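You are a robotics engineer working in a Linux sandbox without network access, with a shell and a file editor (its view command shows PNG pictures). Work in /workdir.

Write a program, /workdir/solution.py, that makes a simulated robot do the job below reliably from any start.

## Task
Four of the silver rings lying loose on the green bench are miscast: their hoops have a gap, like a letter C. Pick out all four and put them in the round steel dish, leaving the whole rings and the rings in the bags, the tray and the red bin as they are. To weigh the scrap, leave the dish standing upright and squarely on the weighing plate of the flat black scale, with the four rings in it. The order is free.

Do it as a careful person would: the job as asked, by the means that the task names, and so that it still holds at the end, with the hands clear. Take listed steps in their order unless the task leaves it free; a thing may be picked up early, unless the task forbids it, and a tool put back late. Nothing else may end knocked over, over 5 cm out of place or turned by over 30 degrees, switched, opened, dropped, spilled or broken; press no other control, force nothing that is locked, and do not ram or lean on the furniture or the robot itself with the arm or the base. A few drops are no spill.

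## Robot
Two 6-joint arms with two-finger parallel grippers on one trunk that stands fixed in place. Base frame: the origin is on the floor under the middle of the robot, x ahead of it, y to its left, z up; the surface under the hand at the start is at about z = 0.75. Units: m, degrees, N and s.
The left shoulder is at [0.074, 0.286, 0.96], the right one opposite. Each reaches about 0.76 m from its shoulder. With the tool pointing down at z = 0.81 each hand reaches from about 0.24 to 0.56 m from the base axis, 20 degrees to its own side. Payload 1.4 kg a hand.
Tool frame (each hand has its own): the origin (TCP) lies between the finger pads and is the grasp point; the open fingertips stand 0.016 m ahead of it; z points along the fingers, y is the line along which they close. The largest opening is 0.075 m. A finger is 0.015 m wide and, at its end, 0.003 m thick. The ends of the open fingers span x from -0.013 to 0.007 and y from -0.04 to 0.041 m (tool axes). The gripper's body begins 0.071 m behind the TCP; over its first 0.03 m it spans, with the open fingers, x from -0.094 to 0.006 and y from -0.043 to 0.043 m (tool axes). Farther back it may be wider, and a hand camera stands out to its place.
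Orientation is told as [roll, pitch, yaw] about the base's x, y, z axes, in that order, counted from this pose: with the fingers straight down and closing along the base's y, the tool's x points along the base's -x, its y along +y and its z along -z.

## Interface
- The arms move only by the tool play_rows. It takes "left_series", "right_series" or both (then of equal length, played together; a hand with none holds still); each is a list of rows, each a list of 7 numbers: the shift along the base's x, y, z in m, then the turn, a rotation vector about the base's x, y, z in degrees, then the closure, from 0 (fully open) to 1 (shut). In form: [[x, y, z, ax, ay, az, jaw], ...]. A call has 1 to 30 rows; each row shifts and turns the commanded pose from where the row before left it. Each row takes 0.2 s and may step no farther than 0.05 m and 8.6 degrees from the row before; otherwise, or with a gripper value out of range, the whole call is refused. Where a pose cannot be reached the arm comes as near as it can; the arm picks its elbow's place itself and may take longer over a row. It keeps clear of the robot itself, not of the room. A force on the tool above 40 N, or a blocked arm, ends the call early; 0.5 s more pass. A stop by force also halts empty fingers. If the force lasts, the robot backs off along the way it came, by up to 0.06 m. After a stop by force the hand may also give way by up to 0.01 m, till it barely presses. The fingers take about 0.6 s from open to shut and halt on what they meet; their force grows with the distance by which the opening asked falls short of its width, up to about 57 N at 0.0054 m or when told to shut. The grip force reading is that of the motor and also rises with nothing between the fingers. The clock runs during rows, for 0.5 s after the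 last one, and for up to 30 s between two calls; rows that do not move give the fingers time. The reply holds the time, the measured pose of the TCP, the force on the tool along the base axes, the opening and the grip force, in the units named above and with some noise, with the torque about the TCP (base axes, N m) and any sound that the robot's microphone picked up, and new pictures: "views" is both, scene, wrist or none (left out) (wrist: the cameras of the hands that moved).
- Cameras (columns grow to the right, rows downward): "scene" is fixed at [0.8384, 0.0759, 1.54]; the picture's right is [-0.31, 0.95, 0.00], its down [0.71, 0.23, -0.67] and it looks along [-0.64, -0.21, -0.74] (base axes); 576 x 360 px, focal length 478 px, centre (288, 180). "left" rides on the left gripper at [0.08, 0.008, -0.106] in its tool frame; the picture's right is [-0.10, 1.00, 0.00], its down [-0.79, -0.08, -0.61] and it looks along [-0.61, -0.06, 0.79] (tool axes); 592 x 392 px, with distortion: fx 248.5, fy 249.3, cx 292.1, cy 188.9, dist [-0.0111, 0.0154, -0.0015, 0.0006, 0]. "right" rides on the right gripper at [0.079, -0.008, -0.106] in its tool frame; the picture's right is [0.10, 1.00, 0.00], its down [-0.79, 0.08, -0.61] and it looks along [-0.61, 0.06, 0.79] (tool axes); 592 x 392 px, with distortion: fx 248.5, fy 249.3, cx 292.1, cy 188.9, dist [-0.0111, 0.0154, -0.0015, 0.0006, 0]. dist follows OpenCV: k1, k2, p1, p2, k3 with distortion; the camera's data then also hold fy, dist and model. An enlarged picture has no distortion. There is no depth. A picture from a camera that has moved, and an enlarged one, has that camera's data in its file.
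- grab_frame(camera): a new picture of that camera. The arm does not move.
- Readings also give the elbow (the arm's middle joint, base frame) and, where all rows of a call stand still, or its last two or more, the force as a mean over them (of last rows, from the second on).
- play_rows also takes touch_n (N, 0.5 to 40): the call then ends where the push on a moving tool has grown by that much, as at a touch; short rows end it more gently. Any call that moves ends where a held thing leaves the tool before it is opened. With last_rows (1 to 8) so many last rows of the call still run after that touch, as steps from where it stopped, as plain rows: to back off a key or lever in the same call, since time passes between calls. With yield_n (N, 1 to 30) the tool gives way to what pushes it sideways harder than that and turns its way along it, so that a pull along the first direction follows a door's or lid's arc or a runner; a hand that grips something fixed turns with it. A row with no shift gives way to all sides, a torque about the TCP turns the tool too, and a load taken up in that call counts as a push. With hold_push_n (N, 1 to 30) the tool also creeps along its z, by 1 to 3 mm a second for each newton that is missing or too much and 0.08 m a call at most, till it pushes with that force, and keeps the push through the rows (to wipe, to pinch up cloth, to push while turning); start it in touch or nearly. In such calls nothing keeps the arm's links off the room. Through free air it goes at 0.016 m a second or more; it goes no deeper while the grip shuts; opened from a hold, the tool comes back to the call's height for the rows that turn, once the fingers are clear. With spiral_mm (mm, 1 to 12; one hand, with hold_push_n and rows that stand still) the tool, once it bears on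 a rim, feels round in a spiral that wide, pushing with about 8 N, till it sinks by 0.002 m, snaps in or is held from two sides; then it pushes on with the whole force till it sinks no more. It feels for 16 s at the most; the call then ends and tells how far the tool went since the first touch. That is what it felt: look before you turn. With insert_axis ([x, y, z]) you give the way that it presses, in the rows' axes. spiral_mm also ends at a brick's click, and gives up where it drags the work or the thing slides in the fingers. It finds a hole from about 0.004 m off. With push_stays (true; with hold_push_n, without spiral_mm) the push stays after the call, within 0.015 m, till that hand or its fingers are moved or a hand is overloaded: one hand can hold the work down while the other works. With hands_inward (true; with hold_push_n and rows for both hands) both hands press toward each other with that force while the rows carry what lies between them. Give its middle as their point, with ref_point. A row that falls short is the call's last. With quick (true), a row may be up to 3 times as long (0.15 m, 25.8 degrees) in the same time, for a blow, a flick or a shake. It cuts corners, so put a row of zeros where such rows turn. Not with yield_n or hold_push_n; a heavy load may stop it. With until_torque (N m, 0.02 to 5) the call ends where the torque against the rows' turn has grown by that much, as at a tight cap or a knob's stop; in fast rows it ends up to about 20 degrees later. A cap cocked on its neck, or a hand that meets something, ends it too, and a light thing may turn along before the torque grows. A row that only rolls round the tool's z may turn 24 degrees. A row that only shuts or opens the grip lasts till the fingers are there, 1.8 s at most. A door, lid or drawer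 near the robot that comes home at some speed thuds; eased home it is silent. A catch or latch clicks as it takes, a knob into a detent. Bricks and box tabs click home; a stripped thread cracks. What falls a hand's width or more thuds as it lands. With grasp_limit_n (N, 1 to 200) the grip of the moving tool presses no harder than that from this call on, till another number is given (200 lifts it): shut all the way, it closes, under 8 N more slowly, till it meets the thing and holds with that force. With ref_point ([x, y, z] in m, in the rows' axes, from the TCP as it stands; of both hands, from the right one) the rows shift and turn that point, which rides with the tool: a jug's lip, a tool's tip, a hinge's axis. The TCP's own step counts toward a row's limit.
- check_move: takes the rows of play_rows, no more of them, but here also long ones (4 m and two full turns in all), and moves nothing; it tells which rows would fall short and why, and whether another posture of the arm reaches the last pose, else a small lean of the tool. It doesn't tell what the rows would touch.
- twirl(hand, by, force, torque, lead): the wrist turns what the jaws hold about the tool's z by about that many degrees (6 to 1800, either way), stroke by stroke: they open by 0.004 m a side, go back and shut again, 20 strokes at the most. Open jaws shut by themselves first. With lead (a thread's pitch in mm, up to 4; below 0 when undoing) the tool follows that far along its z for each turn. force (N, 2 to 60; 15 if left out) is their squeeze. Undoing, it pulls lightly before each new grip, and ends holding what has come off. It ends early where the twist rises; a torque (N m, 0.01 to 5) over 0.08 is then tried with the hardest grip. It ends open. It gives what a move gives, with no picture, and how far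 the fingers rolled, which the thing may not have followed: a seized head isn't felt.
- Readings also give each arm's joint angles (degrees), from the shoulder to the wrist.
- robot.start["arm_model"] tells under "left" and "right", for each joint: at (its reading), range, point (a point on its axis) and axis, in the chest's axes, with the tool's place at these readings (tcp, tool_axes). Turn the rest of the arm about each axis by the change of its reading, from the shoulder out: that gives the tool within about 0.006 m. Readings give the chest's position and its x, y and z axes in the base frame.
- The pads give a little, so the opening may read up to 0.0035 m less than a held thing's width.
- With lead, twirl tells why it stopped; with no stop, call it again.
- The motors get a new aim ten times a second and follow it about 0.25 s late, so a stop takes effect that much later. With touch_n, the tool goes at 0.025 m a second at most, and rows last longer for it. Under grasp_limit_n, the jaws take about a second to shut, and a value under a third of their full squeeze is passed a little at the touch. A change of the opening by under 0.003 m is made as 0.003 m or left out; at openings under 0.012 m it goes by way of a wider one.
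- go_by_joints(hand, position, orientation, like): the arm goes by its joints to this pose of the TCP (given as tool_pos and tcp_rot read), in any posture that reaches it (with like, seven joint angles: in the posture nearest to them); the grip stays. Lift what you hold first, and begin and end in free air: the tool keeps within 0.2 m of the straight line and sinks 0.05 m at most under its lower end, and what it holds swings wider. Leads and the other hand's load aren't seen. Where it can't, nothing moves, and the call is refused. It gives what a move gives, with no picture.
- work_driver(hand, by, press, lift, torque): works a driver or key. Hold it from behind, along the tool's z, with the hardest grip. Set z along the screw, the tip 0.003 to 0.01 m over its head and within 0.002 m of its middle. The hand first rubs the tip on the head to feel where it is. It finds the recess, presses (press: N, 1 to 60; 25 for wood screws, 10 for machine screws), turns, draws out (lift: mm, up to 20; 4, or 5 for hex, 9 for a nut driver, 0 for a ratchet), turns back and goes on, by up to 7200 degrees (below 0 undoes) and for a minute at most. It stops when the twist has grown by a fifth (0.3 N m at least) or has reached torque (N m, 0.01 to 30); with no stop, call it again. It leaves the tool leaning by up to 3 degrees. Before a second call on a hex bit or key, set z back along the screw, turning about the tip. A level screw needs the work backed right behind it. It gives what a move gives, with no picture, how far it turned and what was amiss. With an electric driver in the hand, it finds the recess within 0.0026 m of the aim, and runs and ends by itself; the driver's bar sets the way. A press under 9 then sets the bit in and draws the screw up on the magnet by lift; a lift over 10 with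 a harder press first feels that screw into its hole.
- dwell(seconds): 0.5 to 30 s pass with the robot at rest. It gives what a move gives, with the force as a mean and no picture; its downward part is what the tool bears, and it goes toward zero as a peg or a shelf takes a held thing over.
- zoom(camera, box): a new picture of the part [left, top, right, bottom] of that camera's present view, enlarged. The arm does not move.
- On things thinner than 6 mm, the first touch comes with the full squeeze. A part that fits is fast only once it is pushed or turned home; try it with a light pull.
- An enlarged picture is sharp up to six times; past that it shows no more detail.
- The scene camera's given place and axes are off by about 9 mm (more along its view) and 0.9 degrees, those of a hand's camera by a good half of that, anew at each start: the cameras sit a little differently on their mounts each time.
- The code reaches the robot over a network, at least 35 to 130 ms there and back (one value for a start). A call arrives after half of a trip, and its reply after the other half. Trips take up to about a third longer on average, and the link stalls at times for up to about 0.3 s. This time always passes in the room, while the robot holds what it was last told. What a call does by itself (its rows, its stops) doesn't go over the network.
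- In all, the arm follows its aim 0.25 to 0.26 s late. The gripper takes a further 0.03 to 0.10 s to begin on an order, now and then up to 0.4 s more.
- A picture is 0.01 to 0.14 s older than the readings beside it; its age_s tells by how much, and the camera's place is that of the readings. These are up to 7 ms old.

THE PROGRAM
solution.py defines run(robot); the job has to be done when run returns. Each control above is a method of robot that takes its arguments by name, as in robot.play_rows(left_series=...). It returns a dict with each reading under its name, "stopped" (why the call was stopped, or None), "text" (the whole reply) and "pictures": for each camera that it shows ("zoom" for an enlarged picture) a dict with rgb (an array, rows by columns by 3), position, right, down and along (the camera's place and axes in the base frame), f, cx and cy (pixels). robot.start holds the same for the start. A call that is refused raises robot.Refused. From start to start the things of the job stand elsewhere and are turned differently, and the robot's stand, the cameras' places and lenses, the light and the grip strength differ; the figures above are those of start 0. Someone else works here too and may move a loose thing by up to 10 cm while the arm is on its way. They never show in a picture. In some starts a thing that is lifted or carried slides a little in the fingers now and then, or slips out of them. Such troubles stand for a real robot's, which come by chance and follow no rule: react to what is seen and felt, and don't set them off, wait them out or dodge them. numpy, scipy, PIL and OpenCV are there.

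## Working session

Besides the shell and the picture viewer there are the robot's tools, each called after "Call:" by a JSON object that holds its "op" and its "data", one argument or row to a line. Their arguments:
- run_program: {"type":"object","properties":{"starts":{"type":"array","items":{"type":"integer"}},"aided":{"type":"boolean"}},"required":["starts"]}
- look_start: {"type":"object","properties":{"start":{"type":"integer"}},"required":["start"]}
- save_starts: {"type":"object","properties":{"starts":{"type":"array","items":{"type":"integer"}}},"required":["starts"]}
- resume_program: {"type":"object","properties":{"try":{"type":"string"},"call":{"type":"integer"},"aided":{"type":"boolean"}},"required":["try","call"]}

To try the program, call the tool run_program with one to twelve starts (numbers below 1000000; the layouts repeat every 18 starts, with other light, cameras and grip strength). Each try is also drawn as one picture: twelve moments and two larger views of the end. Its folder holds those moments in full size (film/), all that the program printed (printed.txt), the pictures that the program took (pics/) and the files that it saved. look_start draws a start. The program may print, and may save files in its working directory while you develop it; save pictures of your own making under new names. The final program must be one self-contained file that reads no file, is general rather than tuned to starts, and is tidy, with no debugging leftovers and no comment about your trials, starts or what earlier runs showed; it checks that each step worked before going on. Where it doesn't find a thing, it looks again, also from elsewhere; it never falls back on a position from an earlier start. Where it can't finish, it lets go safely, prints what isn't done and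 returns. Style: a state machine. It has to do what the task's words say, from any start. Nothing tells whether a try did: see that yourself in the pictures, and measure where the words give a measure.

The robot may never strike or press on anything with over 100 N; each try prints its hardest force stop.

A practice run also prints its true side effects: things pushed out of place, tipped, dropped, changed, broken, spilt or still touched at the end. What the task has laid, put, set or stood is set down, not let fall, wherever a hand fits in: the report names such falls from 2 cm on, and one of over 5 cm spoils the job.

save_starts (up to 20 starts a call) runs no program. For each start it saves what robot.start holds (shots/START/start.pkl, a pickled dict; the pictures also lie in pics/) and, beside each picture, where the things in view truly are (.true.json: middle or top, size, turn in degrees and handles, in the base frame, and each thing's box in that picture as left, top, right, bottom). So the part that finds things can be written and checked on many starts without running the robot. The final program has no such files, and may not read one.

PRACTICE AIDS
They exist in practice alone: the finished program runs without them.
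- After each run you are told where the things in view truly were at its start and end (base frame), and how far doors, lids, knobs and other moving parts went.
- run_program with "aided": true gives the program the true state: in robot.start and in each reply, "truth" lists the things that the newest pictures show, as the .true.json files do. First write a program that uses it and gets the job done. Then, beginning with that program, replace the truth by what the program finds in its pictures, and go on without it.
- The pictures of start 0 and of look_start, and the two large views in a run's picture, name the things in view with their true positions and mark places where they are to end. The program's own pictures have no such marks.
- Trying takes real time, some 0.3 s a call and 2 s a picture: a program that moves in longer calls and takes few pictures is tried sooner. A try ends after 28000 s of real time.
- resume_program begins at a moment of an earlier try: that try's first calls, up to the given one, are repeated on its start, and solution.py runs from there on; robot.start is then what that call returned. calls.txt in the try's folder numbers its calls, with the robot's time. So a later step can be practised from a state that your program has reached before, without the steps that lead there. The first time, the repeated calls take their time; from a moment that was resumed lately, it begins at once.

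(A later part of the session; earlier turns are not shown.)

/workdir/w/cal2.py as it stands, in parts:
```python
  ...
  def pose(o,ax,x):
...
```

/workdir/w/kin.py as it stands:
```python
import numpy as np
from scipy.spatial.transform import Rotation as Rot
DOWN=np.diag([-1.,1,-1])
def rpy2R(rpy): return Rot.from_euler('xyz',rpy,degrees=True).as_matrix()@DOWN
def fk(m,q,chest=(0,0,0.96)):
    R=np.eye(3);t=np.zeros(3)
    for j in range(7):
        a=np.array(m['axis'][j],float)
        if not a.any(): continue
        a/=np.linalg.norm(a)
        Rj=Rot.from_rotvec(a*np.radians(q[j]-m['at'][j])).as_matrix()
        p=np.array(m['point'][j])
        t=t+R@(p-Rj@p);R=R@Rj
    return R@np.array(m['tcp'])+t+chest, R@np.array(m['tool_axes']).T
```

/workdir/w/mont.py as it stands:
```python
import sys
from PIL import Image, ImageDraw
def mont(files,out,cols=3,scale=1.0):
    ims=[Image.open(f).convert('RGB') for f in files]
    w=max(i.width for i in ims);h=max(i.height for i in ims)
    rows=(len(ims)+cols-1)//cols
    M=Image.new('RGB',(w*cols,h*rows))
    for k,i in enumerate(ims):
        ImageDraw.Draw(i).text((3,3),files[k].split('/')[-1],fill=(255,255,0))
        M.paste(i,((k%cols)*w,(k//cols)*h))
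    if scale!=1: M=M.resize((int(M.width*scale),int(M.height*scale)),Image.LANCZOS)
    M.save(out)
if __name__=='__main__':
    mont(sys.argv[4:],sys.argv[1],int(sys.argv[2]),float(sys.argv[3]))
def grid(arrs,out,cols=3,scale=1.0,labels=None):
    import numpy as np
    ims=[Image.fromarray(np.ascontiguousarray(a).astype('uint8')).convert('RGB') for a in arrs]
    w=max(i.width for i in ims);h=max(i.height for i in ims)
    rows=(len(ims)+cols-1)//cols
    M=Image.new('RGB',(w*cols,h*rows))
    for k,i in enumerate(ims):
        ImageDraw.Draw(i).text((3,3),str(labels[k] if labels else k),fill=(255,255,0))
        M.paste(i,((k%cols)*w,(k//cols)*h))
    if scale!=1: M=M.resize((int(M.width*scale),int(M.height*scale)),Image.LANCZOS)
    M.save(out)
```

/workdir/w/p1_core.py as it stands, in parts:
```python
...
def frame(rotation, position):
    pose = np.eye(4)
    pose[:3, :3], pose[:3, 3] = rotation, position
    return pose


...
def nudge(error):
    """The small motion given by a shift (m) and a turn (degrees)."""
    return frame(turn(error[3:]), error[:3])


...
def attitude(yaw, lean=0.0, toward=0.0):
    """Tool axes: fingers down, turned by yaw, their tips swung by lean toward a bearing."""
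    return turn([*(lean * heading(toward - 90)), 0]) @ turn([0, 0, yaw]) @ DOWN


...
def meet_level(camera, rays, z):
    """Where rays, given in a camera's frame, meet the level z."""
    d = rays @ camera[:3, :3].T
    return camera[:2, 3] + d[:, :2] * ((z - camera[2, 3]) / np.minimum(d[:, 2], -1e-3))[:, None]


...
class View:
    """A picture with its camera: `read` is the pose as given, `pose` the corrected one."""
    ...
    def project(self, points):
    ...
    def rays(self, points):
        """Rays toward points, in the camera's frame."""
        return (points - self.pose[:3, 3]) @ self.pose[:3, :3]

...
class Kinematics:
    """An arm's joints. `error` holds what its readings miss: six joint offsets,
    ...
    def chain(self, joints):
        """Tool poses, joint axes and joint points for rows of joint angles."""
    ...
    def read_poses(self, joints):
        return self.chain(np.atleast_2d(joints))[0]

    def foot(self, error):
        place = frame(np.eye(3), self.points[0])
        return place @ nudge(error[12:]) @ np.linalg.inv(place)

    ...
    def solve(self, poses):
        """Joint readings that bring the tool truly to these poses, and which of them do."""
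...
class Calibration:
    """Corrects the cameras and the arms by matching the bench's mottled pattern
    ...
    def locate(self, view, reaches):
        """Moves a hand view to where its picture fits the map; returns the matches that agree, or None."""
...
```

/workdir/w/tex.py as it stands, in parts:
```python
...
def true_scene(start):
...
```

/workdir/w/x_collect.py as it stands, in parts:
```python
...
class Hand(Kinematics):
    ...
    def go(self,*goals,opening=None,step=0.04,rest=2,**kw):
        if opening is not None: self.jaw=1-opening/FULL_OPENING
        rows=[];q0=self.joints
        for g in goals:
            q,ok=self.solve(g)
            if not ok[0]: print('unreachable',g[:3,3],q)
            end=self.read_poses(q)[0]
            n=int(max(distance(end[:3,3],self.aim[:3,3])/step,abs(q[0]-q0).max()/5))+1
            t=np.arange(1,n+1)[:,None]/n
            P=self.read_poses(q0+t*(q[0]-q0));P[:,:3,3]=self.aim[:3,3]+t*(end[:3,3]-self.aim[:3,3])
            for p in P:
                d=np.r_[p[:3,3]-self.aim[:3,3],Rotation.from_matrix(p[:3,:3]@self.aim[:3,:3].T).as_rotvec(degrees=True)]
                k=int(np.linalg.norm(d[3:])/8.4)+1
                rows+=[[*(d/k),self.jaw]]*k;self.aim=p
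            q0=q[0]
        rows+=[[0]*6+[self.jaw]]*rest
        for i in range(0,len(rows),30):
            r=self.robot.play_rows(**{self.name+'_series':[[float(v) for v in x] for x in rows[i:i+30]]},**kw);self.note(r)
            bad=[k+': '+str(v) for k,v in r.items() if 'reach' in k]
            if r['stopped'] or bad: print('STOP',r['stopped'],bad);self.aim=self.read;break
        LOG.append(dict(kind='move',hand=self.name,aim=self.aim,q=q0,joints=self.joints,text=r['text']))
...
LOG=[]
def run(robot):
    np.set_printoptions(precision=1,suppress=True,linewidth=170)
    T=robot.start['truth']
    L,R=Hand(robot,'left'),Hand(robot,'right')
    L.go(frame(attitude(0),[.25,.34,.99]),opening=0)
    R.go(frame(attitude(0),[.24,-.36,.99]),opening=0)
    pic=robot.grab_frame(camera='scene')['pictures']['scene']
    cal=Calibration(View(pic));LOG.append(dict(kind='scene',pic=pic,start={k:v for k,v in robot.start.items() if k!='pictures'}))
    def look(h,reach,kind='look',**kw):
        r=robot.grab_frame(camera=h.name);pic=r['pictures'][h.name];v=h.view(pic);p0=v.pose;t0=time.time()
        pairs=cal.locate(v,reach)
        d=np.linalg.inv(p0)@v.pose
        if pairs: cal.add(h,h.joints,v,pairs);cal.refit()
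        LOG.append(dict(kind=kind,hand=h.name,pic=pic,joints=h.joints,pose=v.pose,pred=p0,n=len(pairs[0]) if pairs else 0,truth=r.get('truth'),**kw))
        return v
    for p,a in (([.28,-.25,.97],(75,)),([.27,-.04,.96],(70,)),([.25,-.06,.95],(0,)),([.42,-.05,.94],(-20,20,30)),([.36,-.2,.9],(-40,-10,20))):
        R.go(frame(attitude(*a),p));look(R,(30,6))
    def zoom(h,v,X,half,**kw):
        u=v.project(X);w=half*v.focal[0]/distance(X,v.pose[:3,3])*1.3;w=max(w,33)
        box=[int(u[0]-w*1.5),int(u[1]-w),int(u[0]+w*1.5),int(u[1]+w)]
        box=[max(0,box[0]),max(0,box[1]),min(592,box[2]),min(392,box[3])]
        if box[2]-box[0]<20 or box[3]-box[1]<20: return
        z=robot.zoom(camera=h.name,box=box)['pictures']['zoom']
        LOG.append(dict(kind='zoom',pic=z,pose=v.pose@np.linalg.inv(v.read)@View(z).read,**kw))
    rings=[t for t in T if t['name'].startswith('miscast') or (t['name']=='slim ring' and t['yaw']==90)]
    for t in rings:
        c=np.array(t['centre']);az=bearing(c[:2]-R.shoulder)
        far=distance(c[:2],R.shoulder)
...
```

View /workdir/w/a.png

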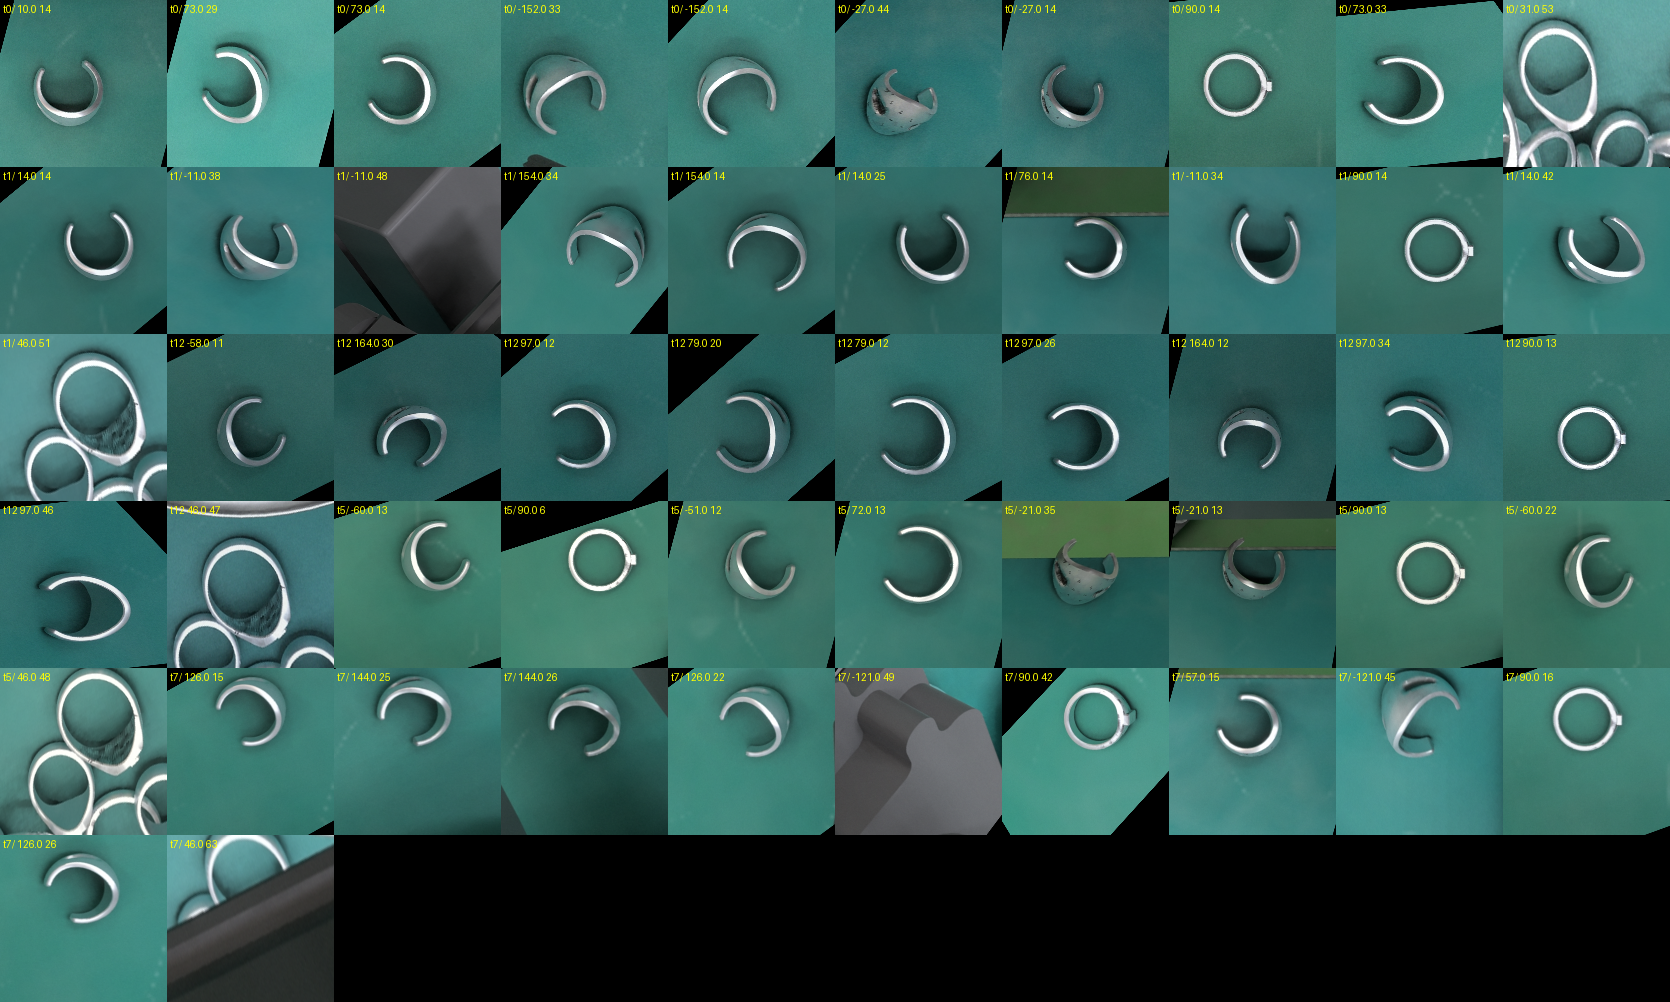

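View /workdir/w/b.png

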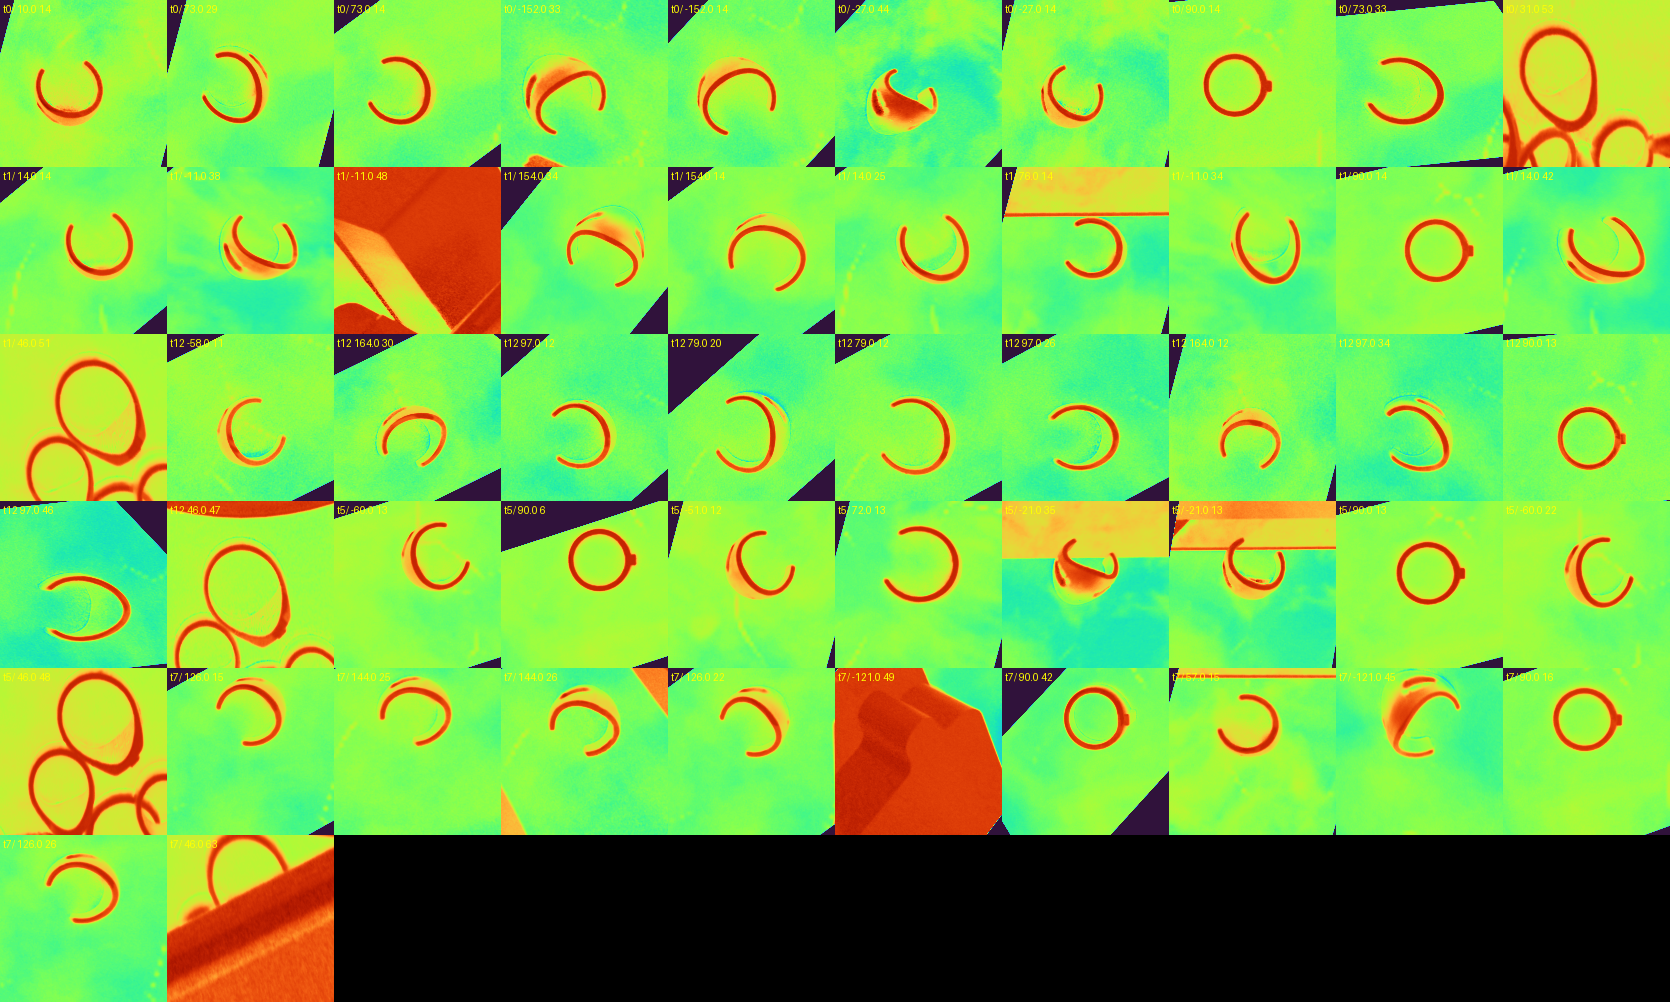

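```bash
cd /workdir/w; cat > cal3.py <<'EOF'
import pickle,sys,glob
from p1_core import *
np.set_printoptions(precision=1,suppress=True,linewidth=200)
def load(f):
    L=pickle.load(open(f,'rb'));sc=[e for e in L if e['kind']=='scene'][0];s=sc['start']
    arm=Kinematics(s['arm_model']['right'],frame(np.transpose(s['chest axes']),s['chest position']))
    v=View(sc['pic']);v.pose=L[-1]['scene'];cal=Calibration(v);rec=[]
    for e in L:
        if e['kind']=='look' and e['n'] and e['joints'][1]<62:
            h=View(e['pic']);h.pose=e['pose'];p=cal.locate(h,(5,))
            if p: rec.append((e['joints'],h.read,p[0],p[1],h.pose))
    return arm,v.read,rec,L
if __name__=='__main__':
  try: D=pickle.load(open('cal3.pkl','rb'))
  except Exception:
    D=[(f,)+load(f)[:3] for f in sorted(glob.glob('../runs/004_*/log.pkl'))];pickle.dump(D,open('cal3.pkl','wb'))
  def torques(arm,Q):
    T,A,P=arm.chain(Q);mp=[(P[:,1]+P[:,2])/2,(P[:,2]+P[:,3])/2,P[:,4],(P[:,5]+T[:,:3,3])/2];ms=[1,1,.7,.9];out=np.zeros((len(Q),6))
    for j in (1,2,3,4): out[:,j]=sum(ms[i]*(np.cross(mp[i]-P[:,j],[0,0,-9.8])*A[:,j]).sum(1) for i in range(min(j-1,3),4))
    return out
  for name,ex in (('plain',[0]*8),('compl',[.3,.3,1,1,0,0,0,0]),('focal',[0,0,0,0,.02,.02,0,0]),('all',[.3,.3,1,1,.02,.02,0,0])):
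    for f,arm,sread,rec in D:
        Q=np.array([r[0] for r in rec]);tau=torques(arm,Q)
        sp=np.r_[Calibration.SCENE_SPREAD,arm.SPREAD,ex]
        def misses(x):
            e=x*sp;S=sread@nudge(e[:6]);out=[x];a=e[6:24];k=np.r_[0,e[24:28],0]
            C=arm.foot(a)@arm.read_poses(Q+a[:6]+tau*k)@np.linalg.inv(arm.read_poses(Q))
            for c,r in zip(C,rec): out.append((meet_level(c@r[1]@nudge(a[6:12]),r[2]*[1,1,1+e[28]],.75)-meet_level(S,r[3]*[1,1,1+e[29]],.75)).ravel()/.002)
            return np.concatenate(out)
        r=least_squares(misses,np.zeros(len(sp)),loss='soft_l1',f_scale=2);e=r.x*sp
        print(name,f[12:19],len(rec),'cost %.0f rms %.2f'%(r.cost,2*np.sqrt(np.mean(r.fun[len(sp):]**2))),'sc',e[:3]*1e3,e[3:6],'dq',e[6:12],'mt',e[12:15]*1e3,e[15:18],'ft',e[18:21]*1e3,e[21:24],'k',e[24:28]*10,'f',e[28:30]*100)
EOF
python3 cal3.py
```

```text
plain start0/ 9 cost 89 rms 0.74 sc [-3.7  4.4 13. ] [ 0.4 -0.5 -0.3] dq [-0.   0.6  0.3 -1.6  1.2 -0.7] mt [ 0.6  3.3 -3.2] [ 0.1 -0.2 -0.3] ft [ 0.2  0.5 -5.4] [ 0.1 -0.7 -0. ] k [0. 0. 0. 0.] f [0. 0.]
plain start1/ 8 cost 125 rms 0.80 sc [-3.2  7.2  2.3] [-0.3 -0.9 -0.1] dq [-0.1  1.5  1.7 -3.  -0.8  5.7] mt [ 1.5  3.8 -8.1] [-0.3 -0.4 -0.3] ft [-0.3  0.3 -0.8] [ 0.  -1.4 -0. ] k [0. 0. 0. 0.] f [0. 0.]
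plain start12 10 cost 169 rms 0.91 sc [-2.1  6.5 -1.1] [ 0.3 -0.2 -0.5] dq [ 0.7  1.1 -0.3 -2.4  1.5 -0.9] mt [-0.4  6.   3.2] [ 0.4  0.1 -0. ] ft [-0.5  0.3 -6. ] [ 0.  -0.8  0. ] k [0. 0. 0. 0.] f [0. 0.]
plain start5/ 10 cost 96 rms 0.82 sc [ -1.2 -12.8   2.3] [-0.7  0.1  0.3] dq [ 0.3  1.2  0.1  0.  -0.7  0.7] mt [ 0.5  6.8 -8.9] [-0.3  0.2  0.1] ft [ 0.3 -0.9 -6.7] [-0.  -1.2  0. ] k [0. 0. 0. 0.] f [0. 0.]
plain start7/ 6 cost 63 rms 0.73 sc [ 0.2 -0.3  5.1] [-0.7  0.5 -0.1] dq [0.2 0.7 0.5 0.9 1.2 3.8] mt [  4.    5.5 -20.1] [0.5 0.5 0.3] ft [ 0.4 -0.1 -0.8] [-0.1 -0.3  0. ] k [0. 0. 0. 0.] f [0. 0.]
compl start0/ 9 cost 74 rms 0.67 sc [-4.1  2.8 20.6] [ 0.3 -0.5 -0.2] dq [-0.1 -0.2 -0.4 -1.8  1.2 -0.8] mt [ 0.9 -0.3  2.5] [ 0.1 -0.1 -0.3] ft [ 0.4  0.6 -0.4] [ 0.1 -0.7 -0. ] k [0.4 3.  1.6 0.5] f [0. 0.]
compl start1/ 8 cost 114 rms 0.77 sc [-3.7  7.1  6.1] [-0.3 -0.9 -0.1] dq [-0.1  0.4  0.8 -2.5 -0.9  5.6] mt [ 2.1  0.4 -3.1] [-0.3 -0.5 -0.3] ft [-0.   0.4  0.6] [ 0.1 -1.4 -0. ] k [0.5 1.8 1.1 5.9] f [0. 0.]
compl start12 10 cost 159 rms 0.89 sc [-2.8  6.6  1.9] [ 0.3 -0.2 -0.5] dq [ 0.7  0.5 -0.3 -2.7  1.5 -0.8] mt [-0.6  3.7  7.1] [0.6 0.2 0. ] ft [-0.3  0.4 -2.3] [ 0.  -0.8  0. ] k [0.3 1.1 1.3 6.8] f [0. 0.]
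compl start5/ 10 cost 85 rms 0.79 sc [ -1.1 -14.2   0.9] [-0.8  0.2  0.3] dq [ 0.3  1.2 -0.6 -0.4 -0.7  0.7] mt [ 0.4  4.5 -4.9] [-0.3  0.2  0.1] ft [ 0.3 -0.8 -0.8] [-0.1 -1.3  0. ] k [ 0.   2.  -0.1 -5.9] f [0. 0.]
compl start7/ 6 cost 51 rms 0.65 sc [-1.2 -0.5 14.2] [-0.7  0.5 -0.1] dq [ 0.3  0.4 -0.2  2.1  1.4  3.8] mt [  4.3  -0.8 -12. ] [0.1 0.5 0.3] ft [0.8 0.1 1.6] [ 0.1 -0.5  0. ] k [  0.2   0.1   6.1 -15.3] f [0. 0.]
focal start0/ 9 cost 88 rms 0.74 sc [-3.4  3.8  4.3] [ 0.3 -0.5 -0.3] dq [-0.   0.7  0.3 -1.5  1.2 -0.7] mt [ 0.5  3.  -3.2] [ 0.1 -0.2 -0.3] ft [-0.1  0.3 -6. ] [ 0.2 -0.8 -0. ] k [0. 0. 0. 0.] f [0.1 1. ]
focal start1/ 8 cost 125 rms 0.80 sc [-3.6  7.2  5.8] [-0.3 -0.9 -0.1] dq [-0.1  1.5  1.6 -2.9 -0.8  5.7] mt [ 1.5  3.8 -7.9] [-0.3 -0.4 -0.3] ft [-0.1  0.4 -0.6] [ 0.  -1.4 -0. ] k [-0.  0.  0.  0.] f [-0.1 -0.4]
focal start12 10 cost 168 rms 0.91 sc [-1.7  6.3 -4.2] [ 0.3 -0.2 -0.6] dq [ 0.7  1.1 -0.3 -2.5  1.5 -0.9] mt [-0.4  6.1  3.4] [ 0.4  0.1 -0. ] ft [-0.7  0.3 -6. ] [ 0.  -0.8  0. ] k [ 0. -0.  0. -0.] f [-0.1  0.3]
focal start5/ 10 cost 92 rms 0.81 sc [ -0.3 -11.1  -1. ] [-0.6  0.1  0.3] dq [ 0.3  1.2  0.2 -0.  -0.7  0.7] mt [ 0.6  7.3 -6.9] [-0.3  0.2  0.1] ft [ 0.1 -0.6 -6. ] [-0.1 -1.1  0. ] k [ 0. -0. -0.  0.] f [-0.7  0.4]
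focal start7/ 6 cost 62 rms 0.71 sc [ 1.2 -0.2 -0.6] [-0.7  0.4 -0.1] dq [0.3 0.7 0.6 0.9 1.2 3.8] mt [  3.9   5.2 -21.7] [0.4 0.5 0.3] ft [-0.  -0.1 -1.6] [-0.2 -0.4  0. ] k [-0.  0.  0.  0.] f [0.5 0.7]
all start0/ 9 cost 71 rms 0.67 sc [-3.8  2.4  8.1] [ 0.3 -0.5 -0.2] dq [-0.1 -0.5 -0.3 -1.7  1.3 -0.8] mt [ 0.9 -1.4  2.7] [ 0.1 -0.1 -0.3] ft [ 0.2  0.5 -0.8] [ 0.2 -0.8 -0. ] k [ 0.5  2.8  2.4 -0.1] f [0.4 1.5]
all start1/ 8 cost 113 rms 0.76 sc [-3.8  7.7  7.1] [-0.2 -0.9 -0.1] dq [-0.1  0.3  0.9 -2.4 -0.9  5.6] mt [ 2.1 -0.4 -3.7] [-0.4 -0.5 -0.3] ft [-0.   0.4  0.5] [ 0.1 -1.4 -0. ] k [0.6 1.7 1.6 3.7] f [0.5 0.1]
all start12 10 cost 158 rms 0.88 sc [-2.1  6.7 -1.7] [ 0.3 -0.2 -0.5] dq [ 0.7  0.4 -0.3 -2.6  1.5 -0.8] mt [-0.6  3.3  6.8] [ 0.5  0.2 -0. ] ft [-0.6  0.4 -2.6] [ 0.  -0.9  0. ] k [0.3 1.1 1.5 6.2] f [0.2 0.5]
all start5/ 10 cost 83 rms 0.78 sc [ -0.2 -13.1  -2.6] [-0.7  0.1  0.2] dq [ 0.3  1.4 -0.7 -0.4 -0.7  0.7] mt [ 0.5  5.4 -4.2] [-0.3  0.2  0.1] ft [ 0.1 -0.6 -0.6] [-0.1 -1.3  0. ] k [-0.   2.2 -0.7 -5.6] f [-0.5  0.4]
all start7/ 6 cost 45 rms 0.60 sc [0.2 0.1 1.7] [-0.7  0.3 -0.2] dq [ 0.3  0.1 -0.5  2.3  1.4  3.8] mt [  4.3  -3.4 -12.9] [-0.1  0.5  0.3] ft [ 0.1 -0.   0.6] [ 0.1 -0.7  0. ] k [  0.4   0.7   7.1 -12.9] f [1.1 1.8]
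```

```bash
cd /workdir/w; cat > slab.py <<'EOF'
import pickle
from tex import true_scene
import numpy as np
def tri(obs):
    A=np.zeros((3,3));b=np.zeros(3)
    for st,uv in obs:
        v=true_scene(st);d=v.R@v.rays([uv])[0];d/=np.linalg.norm(d);M=np.eye(3)-np.outer(d,d);A+=M;b+=M@v.pos
    return np.linalg.solve(A,b).round(3).tolist()
print('top',tri([(1,(157,90)),(4,(241,96)),(2,(122,107)),(9,(110,128))]))
print('bottom',tri([(1,(161,115)),(4,(242,118)),(9,(113,147))]))
EOF
python3 slab.py
cat > tips.py <<'EOF'
import pickle,glob
from p1_core import *
from mont import grid
np.set_printoptions(precision=1,suppress=True,linewidth=200)
A=[]
for i in range(0,18,2):
    s=pickle.load(open(f'../shots/{i}/start.pkl','rb'))
    for h in ('left','right'):
        A.append(cv2.resize(s['pictures'][h]['rgb'][135:205,200:390],None,fx=3,fy=3,interpolation=cv2.INTER_CUBIC))
grid(A,'a.png',3)
EOF
python3 tips.py
```

```text
top [0.162, -0.43, 0.854]
bottom [0.156, -0.438, 0.79]
```

View /workdir/w/a.png

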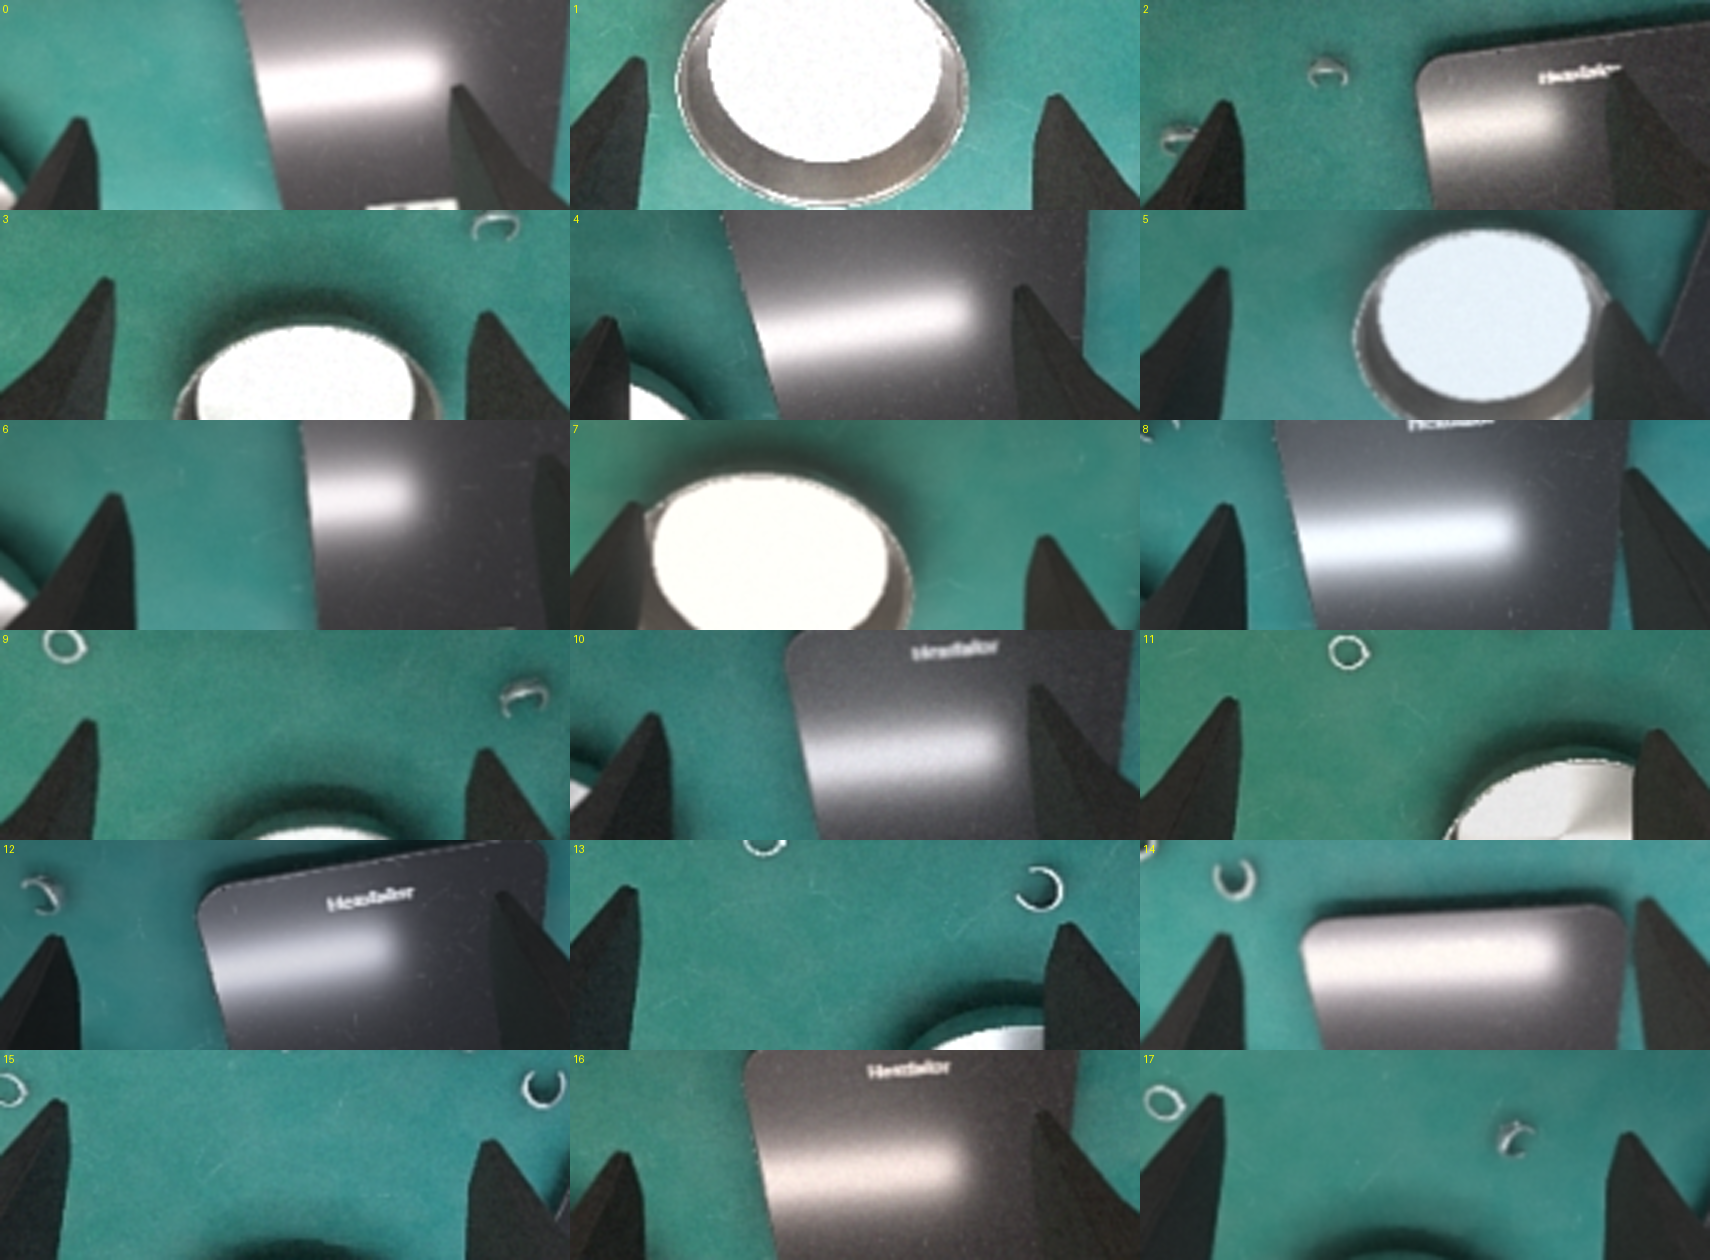

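```bash
cd /workdir/w; cat > slab2.py <<'EOF'
import pickle,glob
from p1_core import *
from mont import grid
L=pickle.load(open('../runs/004_start5/log.pkl','rb'));A=[]
looks=[e for e in L if e['kind'] in('look','dishlook')]
for e in [looks[i] for i in (0,1,2,3,8,10)]:
    v=View(e['pic']);v.pose=e['pose'];im=e['pic']['rgb'].copy()
    for z,c in ((.854,(255,0,0)),(.79,(255,255,0))):
        for u in v.project([[.16,y,z] for y in np.arange(-.43,.43,.02)]):
            if abs(u).max()<1000: cv2.circle(im,tuple(int(a) for a in u),1,c,-1)
    A.append(im)
grid(A,'a.png',3)
EOF
python3 slab2.py
```

```text
(no output)
```

View /workdir/w/a.png

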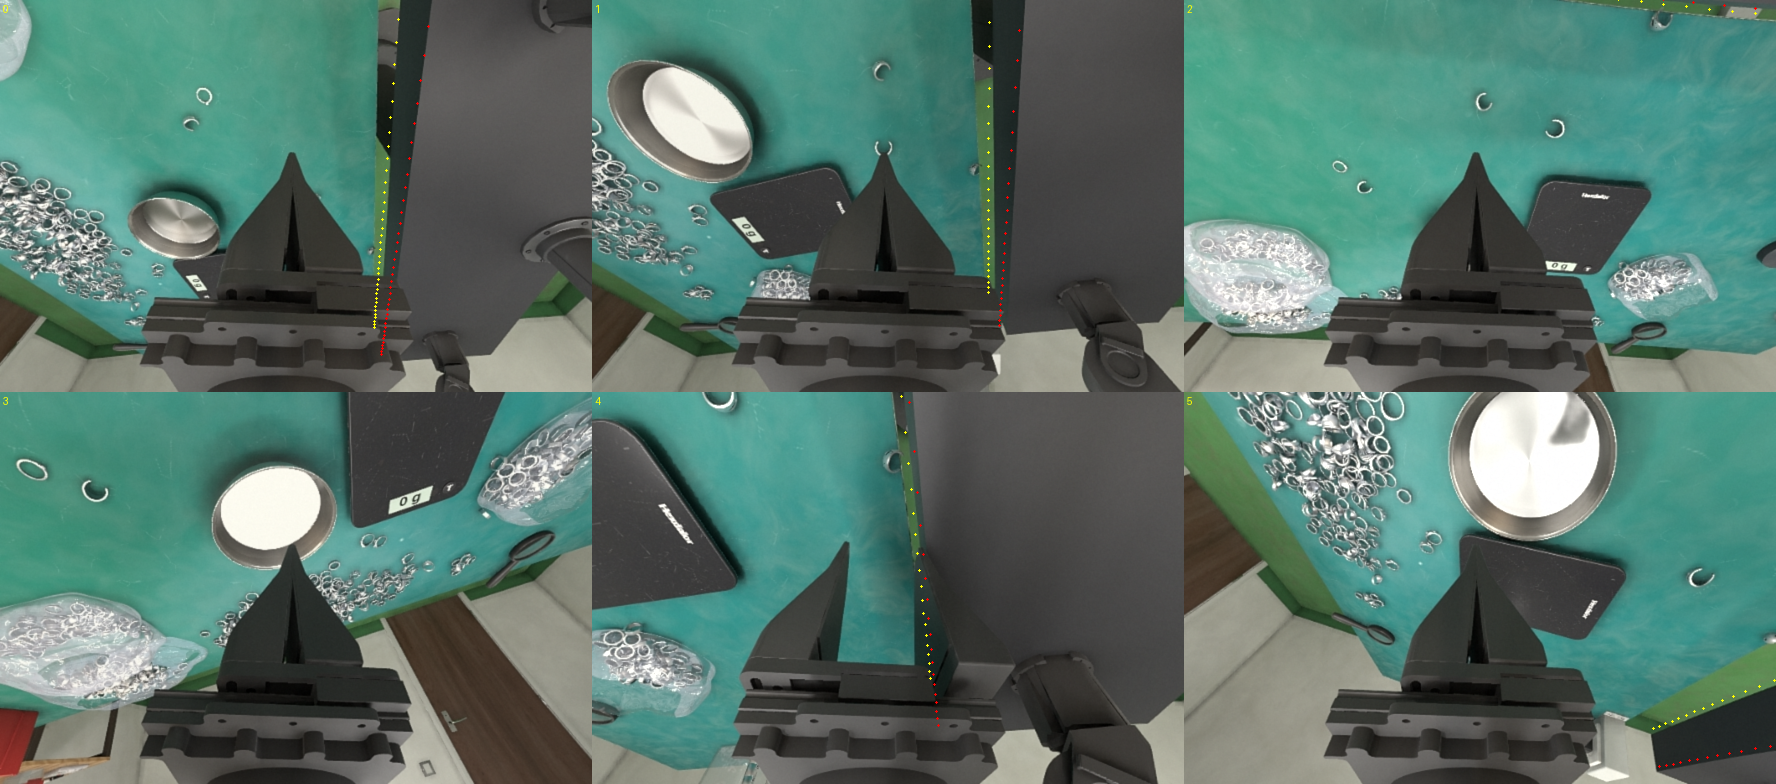

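```bash
cd /workdir/w; python3 - <<'EOF'
s=open('x_collect.py').read()
head=s[:s.index('def run(robot)')].replace("if not ok[0]: print('unreachable',g[:3,3],q)","if not ok[0]: print('unreachable',g[:3,3],q); return")
open('x_hand.py','w').write(head)
open('x_shape.py','w').write('''
def run(robot):
    L,R=Hand(robot,'left'),Hand(robot,'right')
    L.go(frame(attitude(0),[.25,.34,.99]),opening=0)
    sc=View(robot.start['pictures']['scene']);out=[]
    p=np.array([.42,-.08,.9]);d=p-sc.pose[:3,3];d/=np.linalg.norm(d)
    z=np.array([0,0,-1.])-d*(-d[2]);z/=np.linalg.norm(z)
    for k,Rm in enumerate((np.stack([np.cross(d,z),d,z],1),np.stack([d,np.cross(z,d),z],1))):
        R.go(frame(Rm,p),opening=.04)
        u=sc.project(p);c=sc.project(p-.06*z)
        for box in ([c[0]-130,c[1]-81,c[0]+130,c[1]+81],[u[0]-48,u[1]-35,u[0]+48,u[1]+25]):
            out.append((R.read,robot.zoom(camera='scene',box=[int(b) for b in box])['pictures']['zoom']))
    pickle.dump(out,open('log.pkl','wb'))
    R.go(frame(attitude(40),[.3,0,.8]),opening=.035)
    for yaw in (-30,0,30,60,90,120,150):
      for lean in (0,15):
        R.go(frame(attitude(yaw,lean,180),[.29,0,.79]))
        r=robot.check_move(right_series=[[0,0,-.024,0,0,0,R.jaw],[-.14,0,0,0,0,0,R.jaw]])
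        print(yaw,lean,np.round(R.aim[:3,3],3).tolist(),r['text'][-110:])
''')
EOF
cat p1_core.py x_hand.py x_shape.py > ../solution.py
```

```text
(no output)
```

Call:
{"op": "run_program", "data": {
  "starts": [2]
}}

```text
start 2: the program ran to its end; ended at 45 s after 36 calls; force stops 0; side effects: none; picture: runs/005_start2/film.png
truly, at the start (base frame, m): miscast open ring middle [0.365, -0.176, 0.754], turned -20.0 degrees; steel weighing dish middle [0.528, -0.175, 0.771], turned -94.0 degrees; miscast open ring middle [0.379, 0.001, 0.754], turned 177.0 degrees; miscast open ring middle [0.41, -0.089, 0.754], turned -177.0 degrees; miscast open ring middle [0.263, 0.124, 0.754], turned -44.0 degrees; bench scale pan top [0.462, 0.13, 0.768], turned 90.0 degrees; slim ring middle [0.39, -0.249, 0.752], turned 90.0 degrees; bench scale middle [0.48, 0.13, 0.759], turned 90.0 degrees; small signet ring middle [0.568, -0.383, 0.755], turned -38.0 degrees; slim ring middle [0.586, -0.369, 0.756], turned -109.0 degrees; slim ring middle [0.556, -0.411, 0.752], turned 112.0 degrees; small signet ring middle [0.598, -0.365, 0.753], turned 124.0 degrees; small signet ring middle [0.597, -0.373, 0.762], turned -27.0 degrees; bench scale tare button middle [0.566, 0.185, 0.769], slid to -0.0 (shut 0.0, open 0.002); slim ring middle [0.586, -0.391, 0.752], turned 34.0 degrees; small signet ring middle [0.593, -0.391, 0.756], turned -161.0 degrees
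truly, at the end (base frame, m): miscast open ring middle [0.365, -0.176, 0.754], turned -20.0 degrees; steel weighing dish middle [0.528, -0.175, 0.771], turned -94.0 degrees; miscast open ring middle [0.379, 0.001, 0.754], turned 177.0 degrees; miscast open ring middle [0.41, -0.089, 0.754], turned -177.0 degrees; miscast open ring middle [0.263, 0.124, 0.754], turned -44.0 degrees; bench scale pan top [0.462, 0.13, 0.768], turned 90.0 degrees; bench scale middle [0.48, 0.13, 0.759], turned 90.0 degrees; slim ring middle [0.39, -0.249, 0.752], turned 90.0 degrees; inspection lamp cord middle [0.35, 0.545, 0.754]; bench scale tare button middle [0.566, 0.185, 0.769], slid to -0.0 (shut 0.0, open 0.002); small signet ring middle [0.636, 0.076, 0.753], turned -45.0 degrees; ring sizing stick middle [0.49, 0.53, 0.851], turned 90.0 degrees; small signet ring middle [0.651, 0.099, 0.753], turned -69.0 degrees; faceted band ring middle [0.549, 0.309, 0.757], turned -83.0 degrees; faceted band ring middle [0.558, 0.357, 0.761], turned 4.0 degrees; faceted band ring middle [0.557, 0.34, 0.759], turned -65.0 degrees
truly, parts that move: bench scale tare button slides from 0 (shut) to 2 (open) mm: -0 at the start, -0 to -0 on the way, -0 at the end
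-30 0 [0.29, -0.0, 0.79] uld meet the robot's body; short by 0.039 m and 0.0 degrees; no clear posture reaches the last pose from here)
-30 15 [0.29, 0.0, 0.79] uld meet the robot's body; short by 0.027 m and 0.0 degrees; no clear posture reaches the last pose from here)
0 0 [0.29, -0.0, 0.79] ould meet the robot's body; short by 0.02 m and 0.0 degrees; no clear posture reaches the last pose from here)
0 15 [0.29, 0.0, 0.79] reaches the last pose from here; it does with the tool turned by [0.0, 30.0, 0.0] degrees about the base axes)
30 0 [0.29, -0.0, 0.79] ould meet the robot's body; short by 0.04 m and 0.0 degrees; no clear posture reaches the last pose from here)
30 15 [0.29, -0.0, 0.79] uld meet the robot's body; short by 0.027 m and 0.0 degrees; no clear posture reaches the last pose from here)
60 0 [0.29, -0.0, 0.79] uld meet the robot's body; short by 0.054 m and 0.0 degrees; no clear posture reaches the last pose from here)
60 15 [0.29, 0.0, 0.79] uld meet the robot's body; short by 0.039 m and 0.0 degrees; no clear posture reaches the last pose from here)
90 0 [0.29, 0.0, 0.79] uld meet the robot's body; short by 0.059 m and 0.0 degrees; no clear posture reaches the last pose from here)
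90 15 [0.29, -0.0, 0.79] uld meet the robot's body; short by 0.041 m and 0.0 degrees; no clear posture reaches the last pose from here)
120 0 [0.29, 0.0, 0.79] uld meet the robot's body; short by 0.098 m and 0.0 degrees; no clear posture reaches the last pose from here)
120 15 [0.29, -0.0, 0.79] ould meet the robot's body; short by 0.08 m and 0.0 degrees; no clear posture reaches the last pose from here)
150 0 [0.29, 0.0, 0.79] uld meet the robot's body; short by 0.115 m and 0.0 degrees; no clear posture reaches the last pose from here)
150 15 [0.29, 0.0, 0.79] uld meet the robot's body; short by 0.098 m and 0.0 degrees; no clear posture reaches the last pose from here)
```

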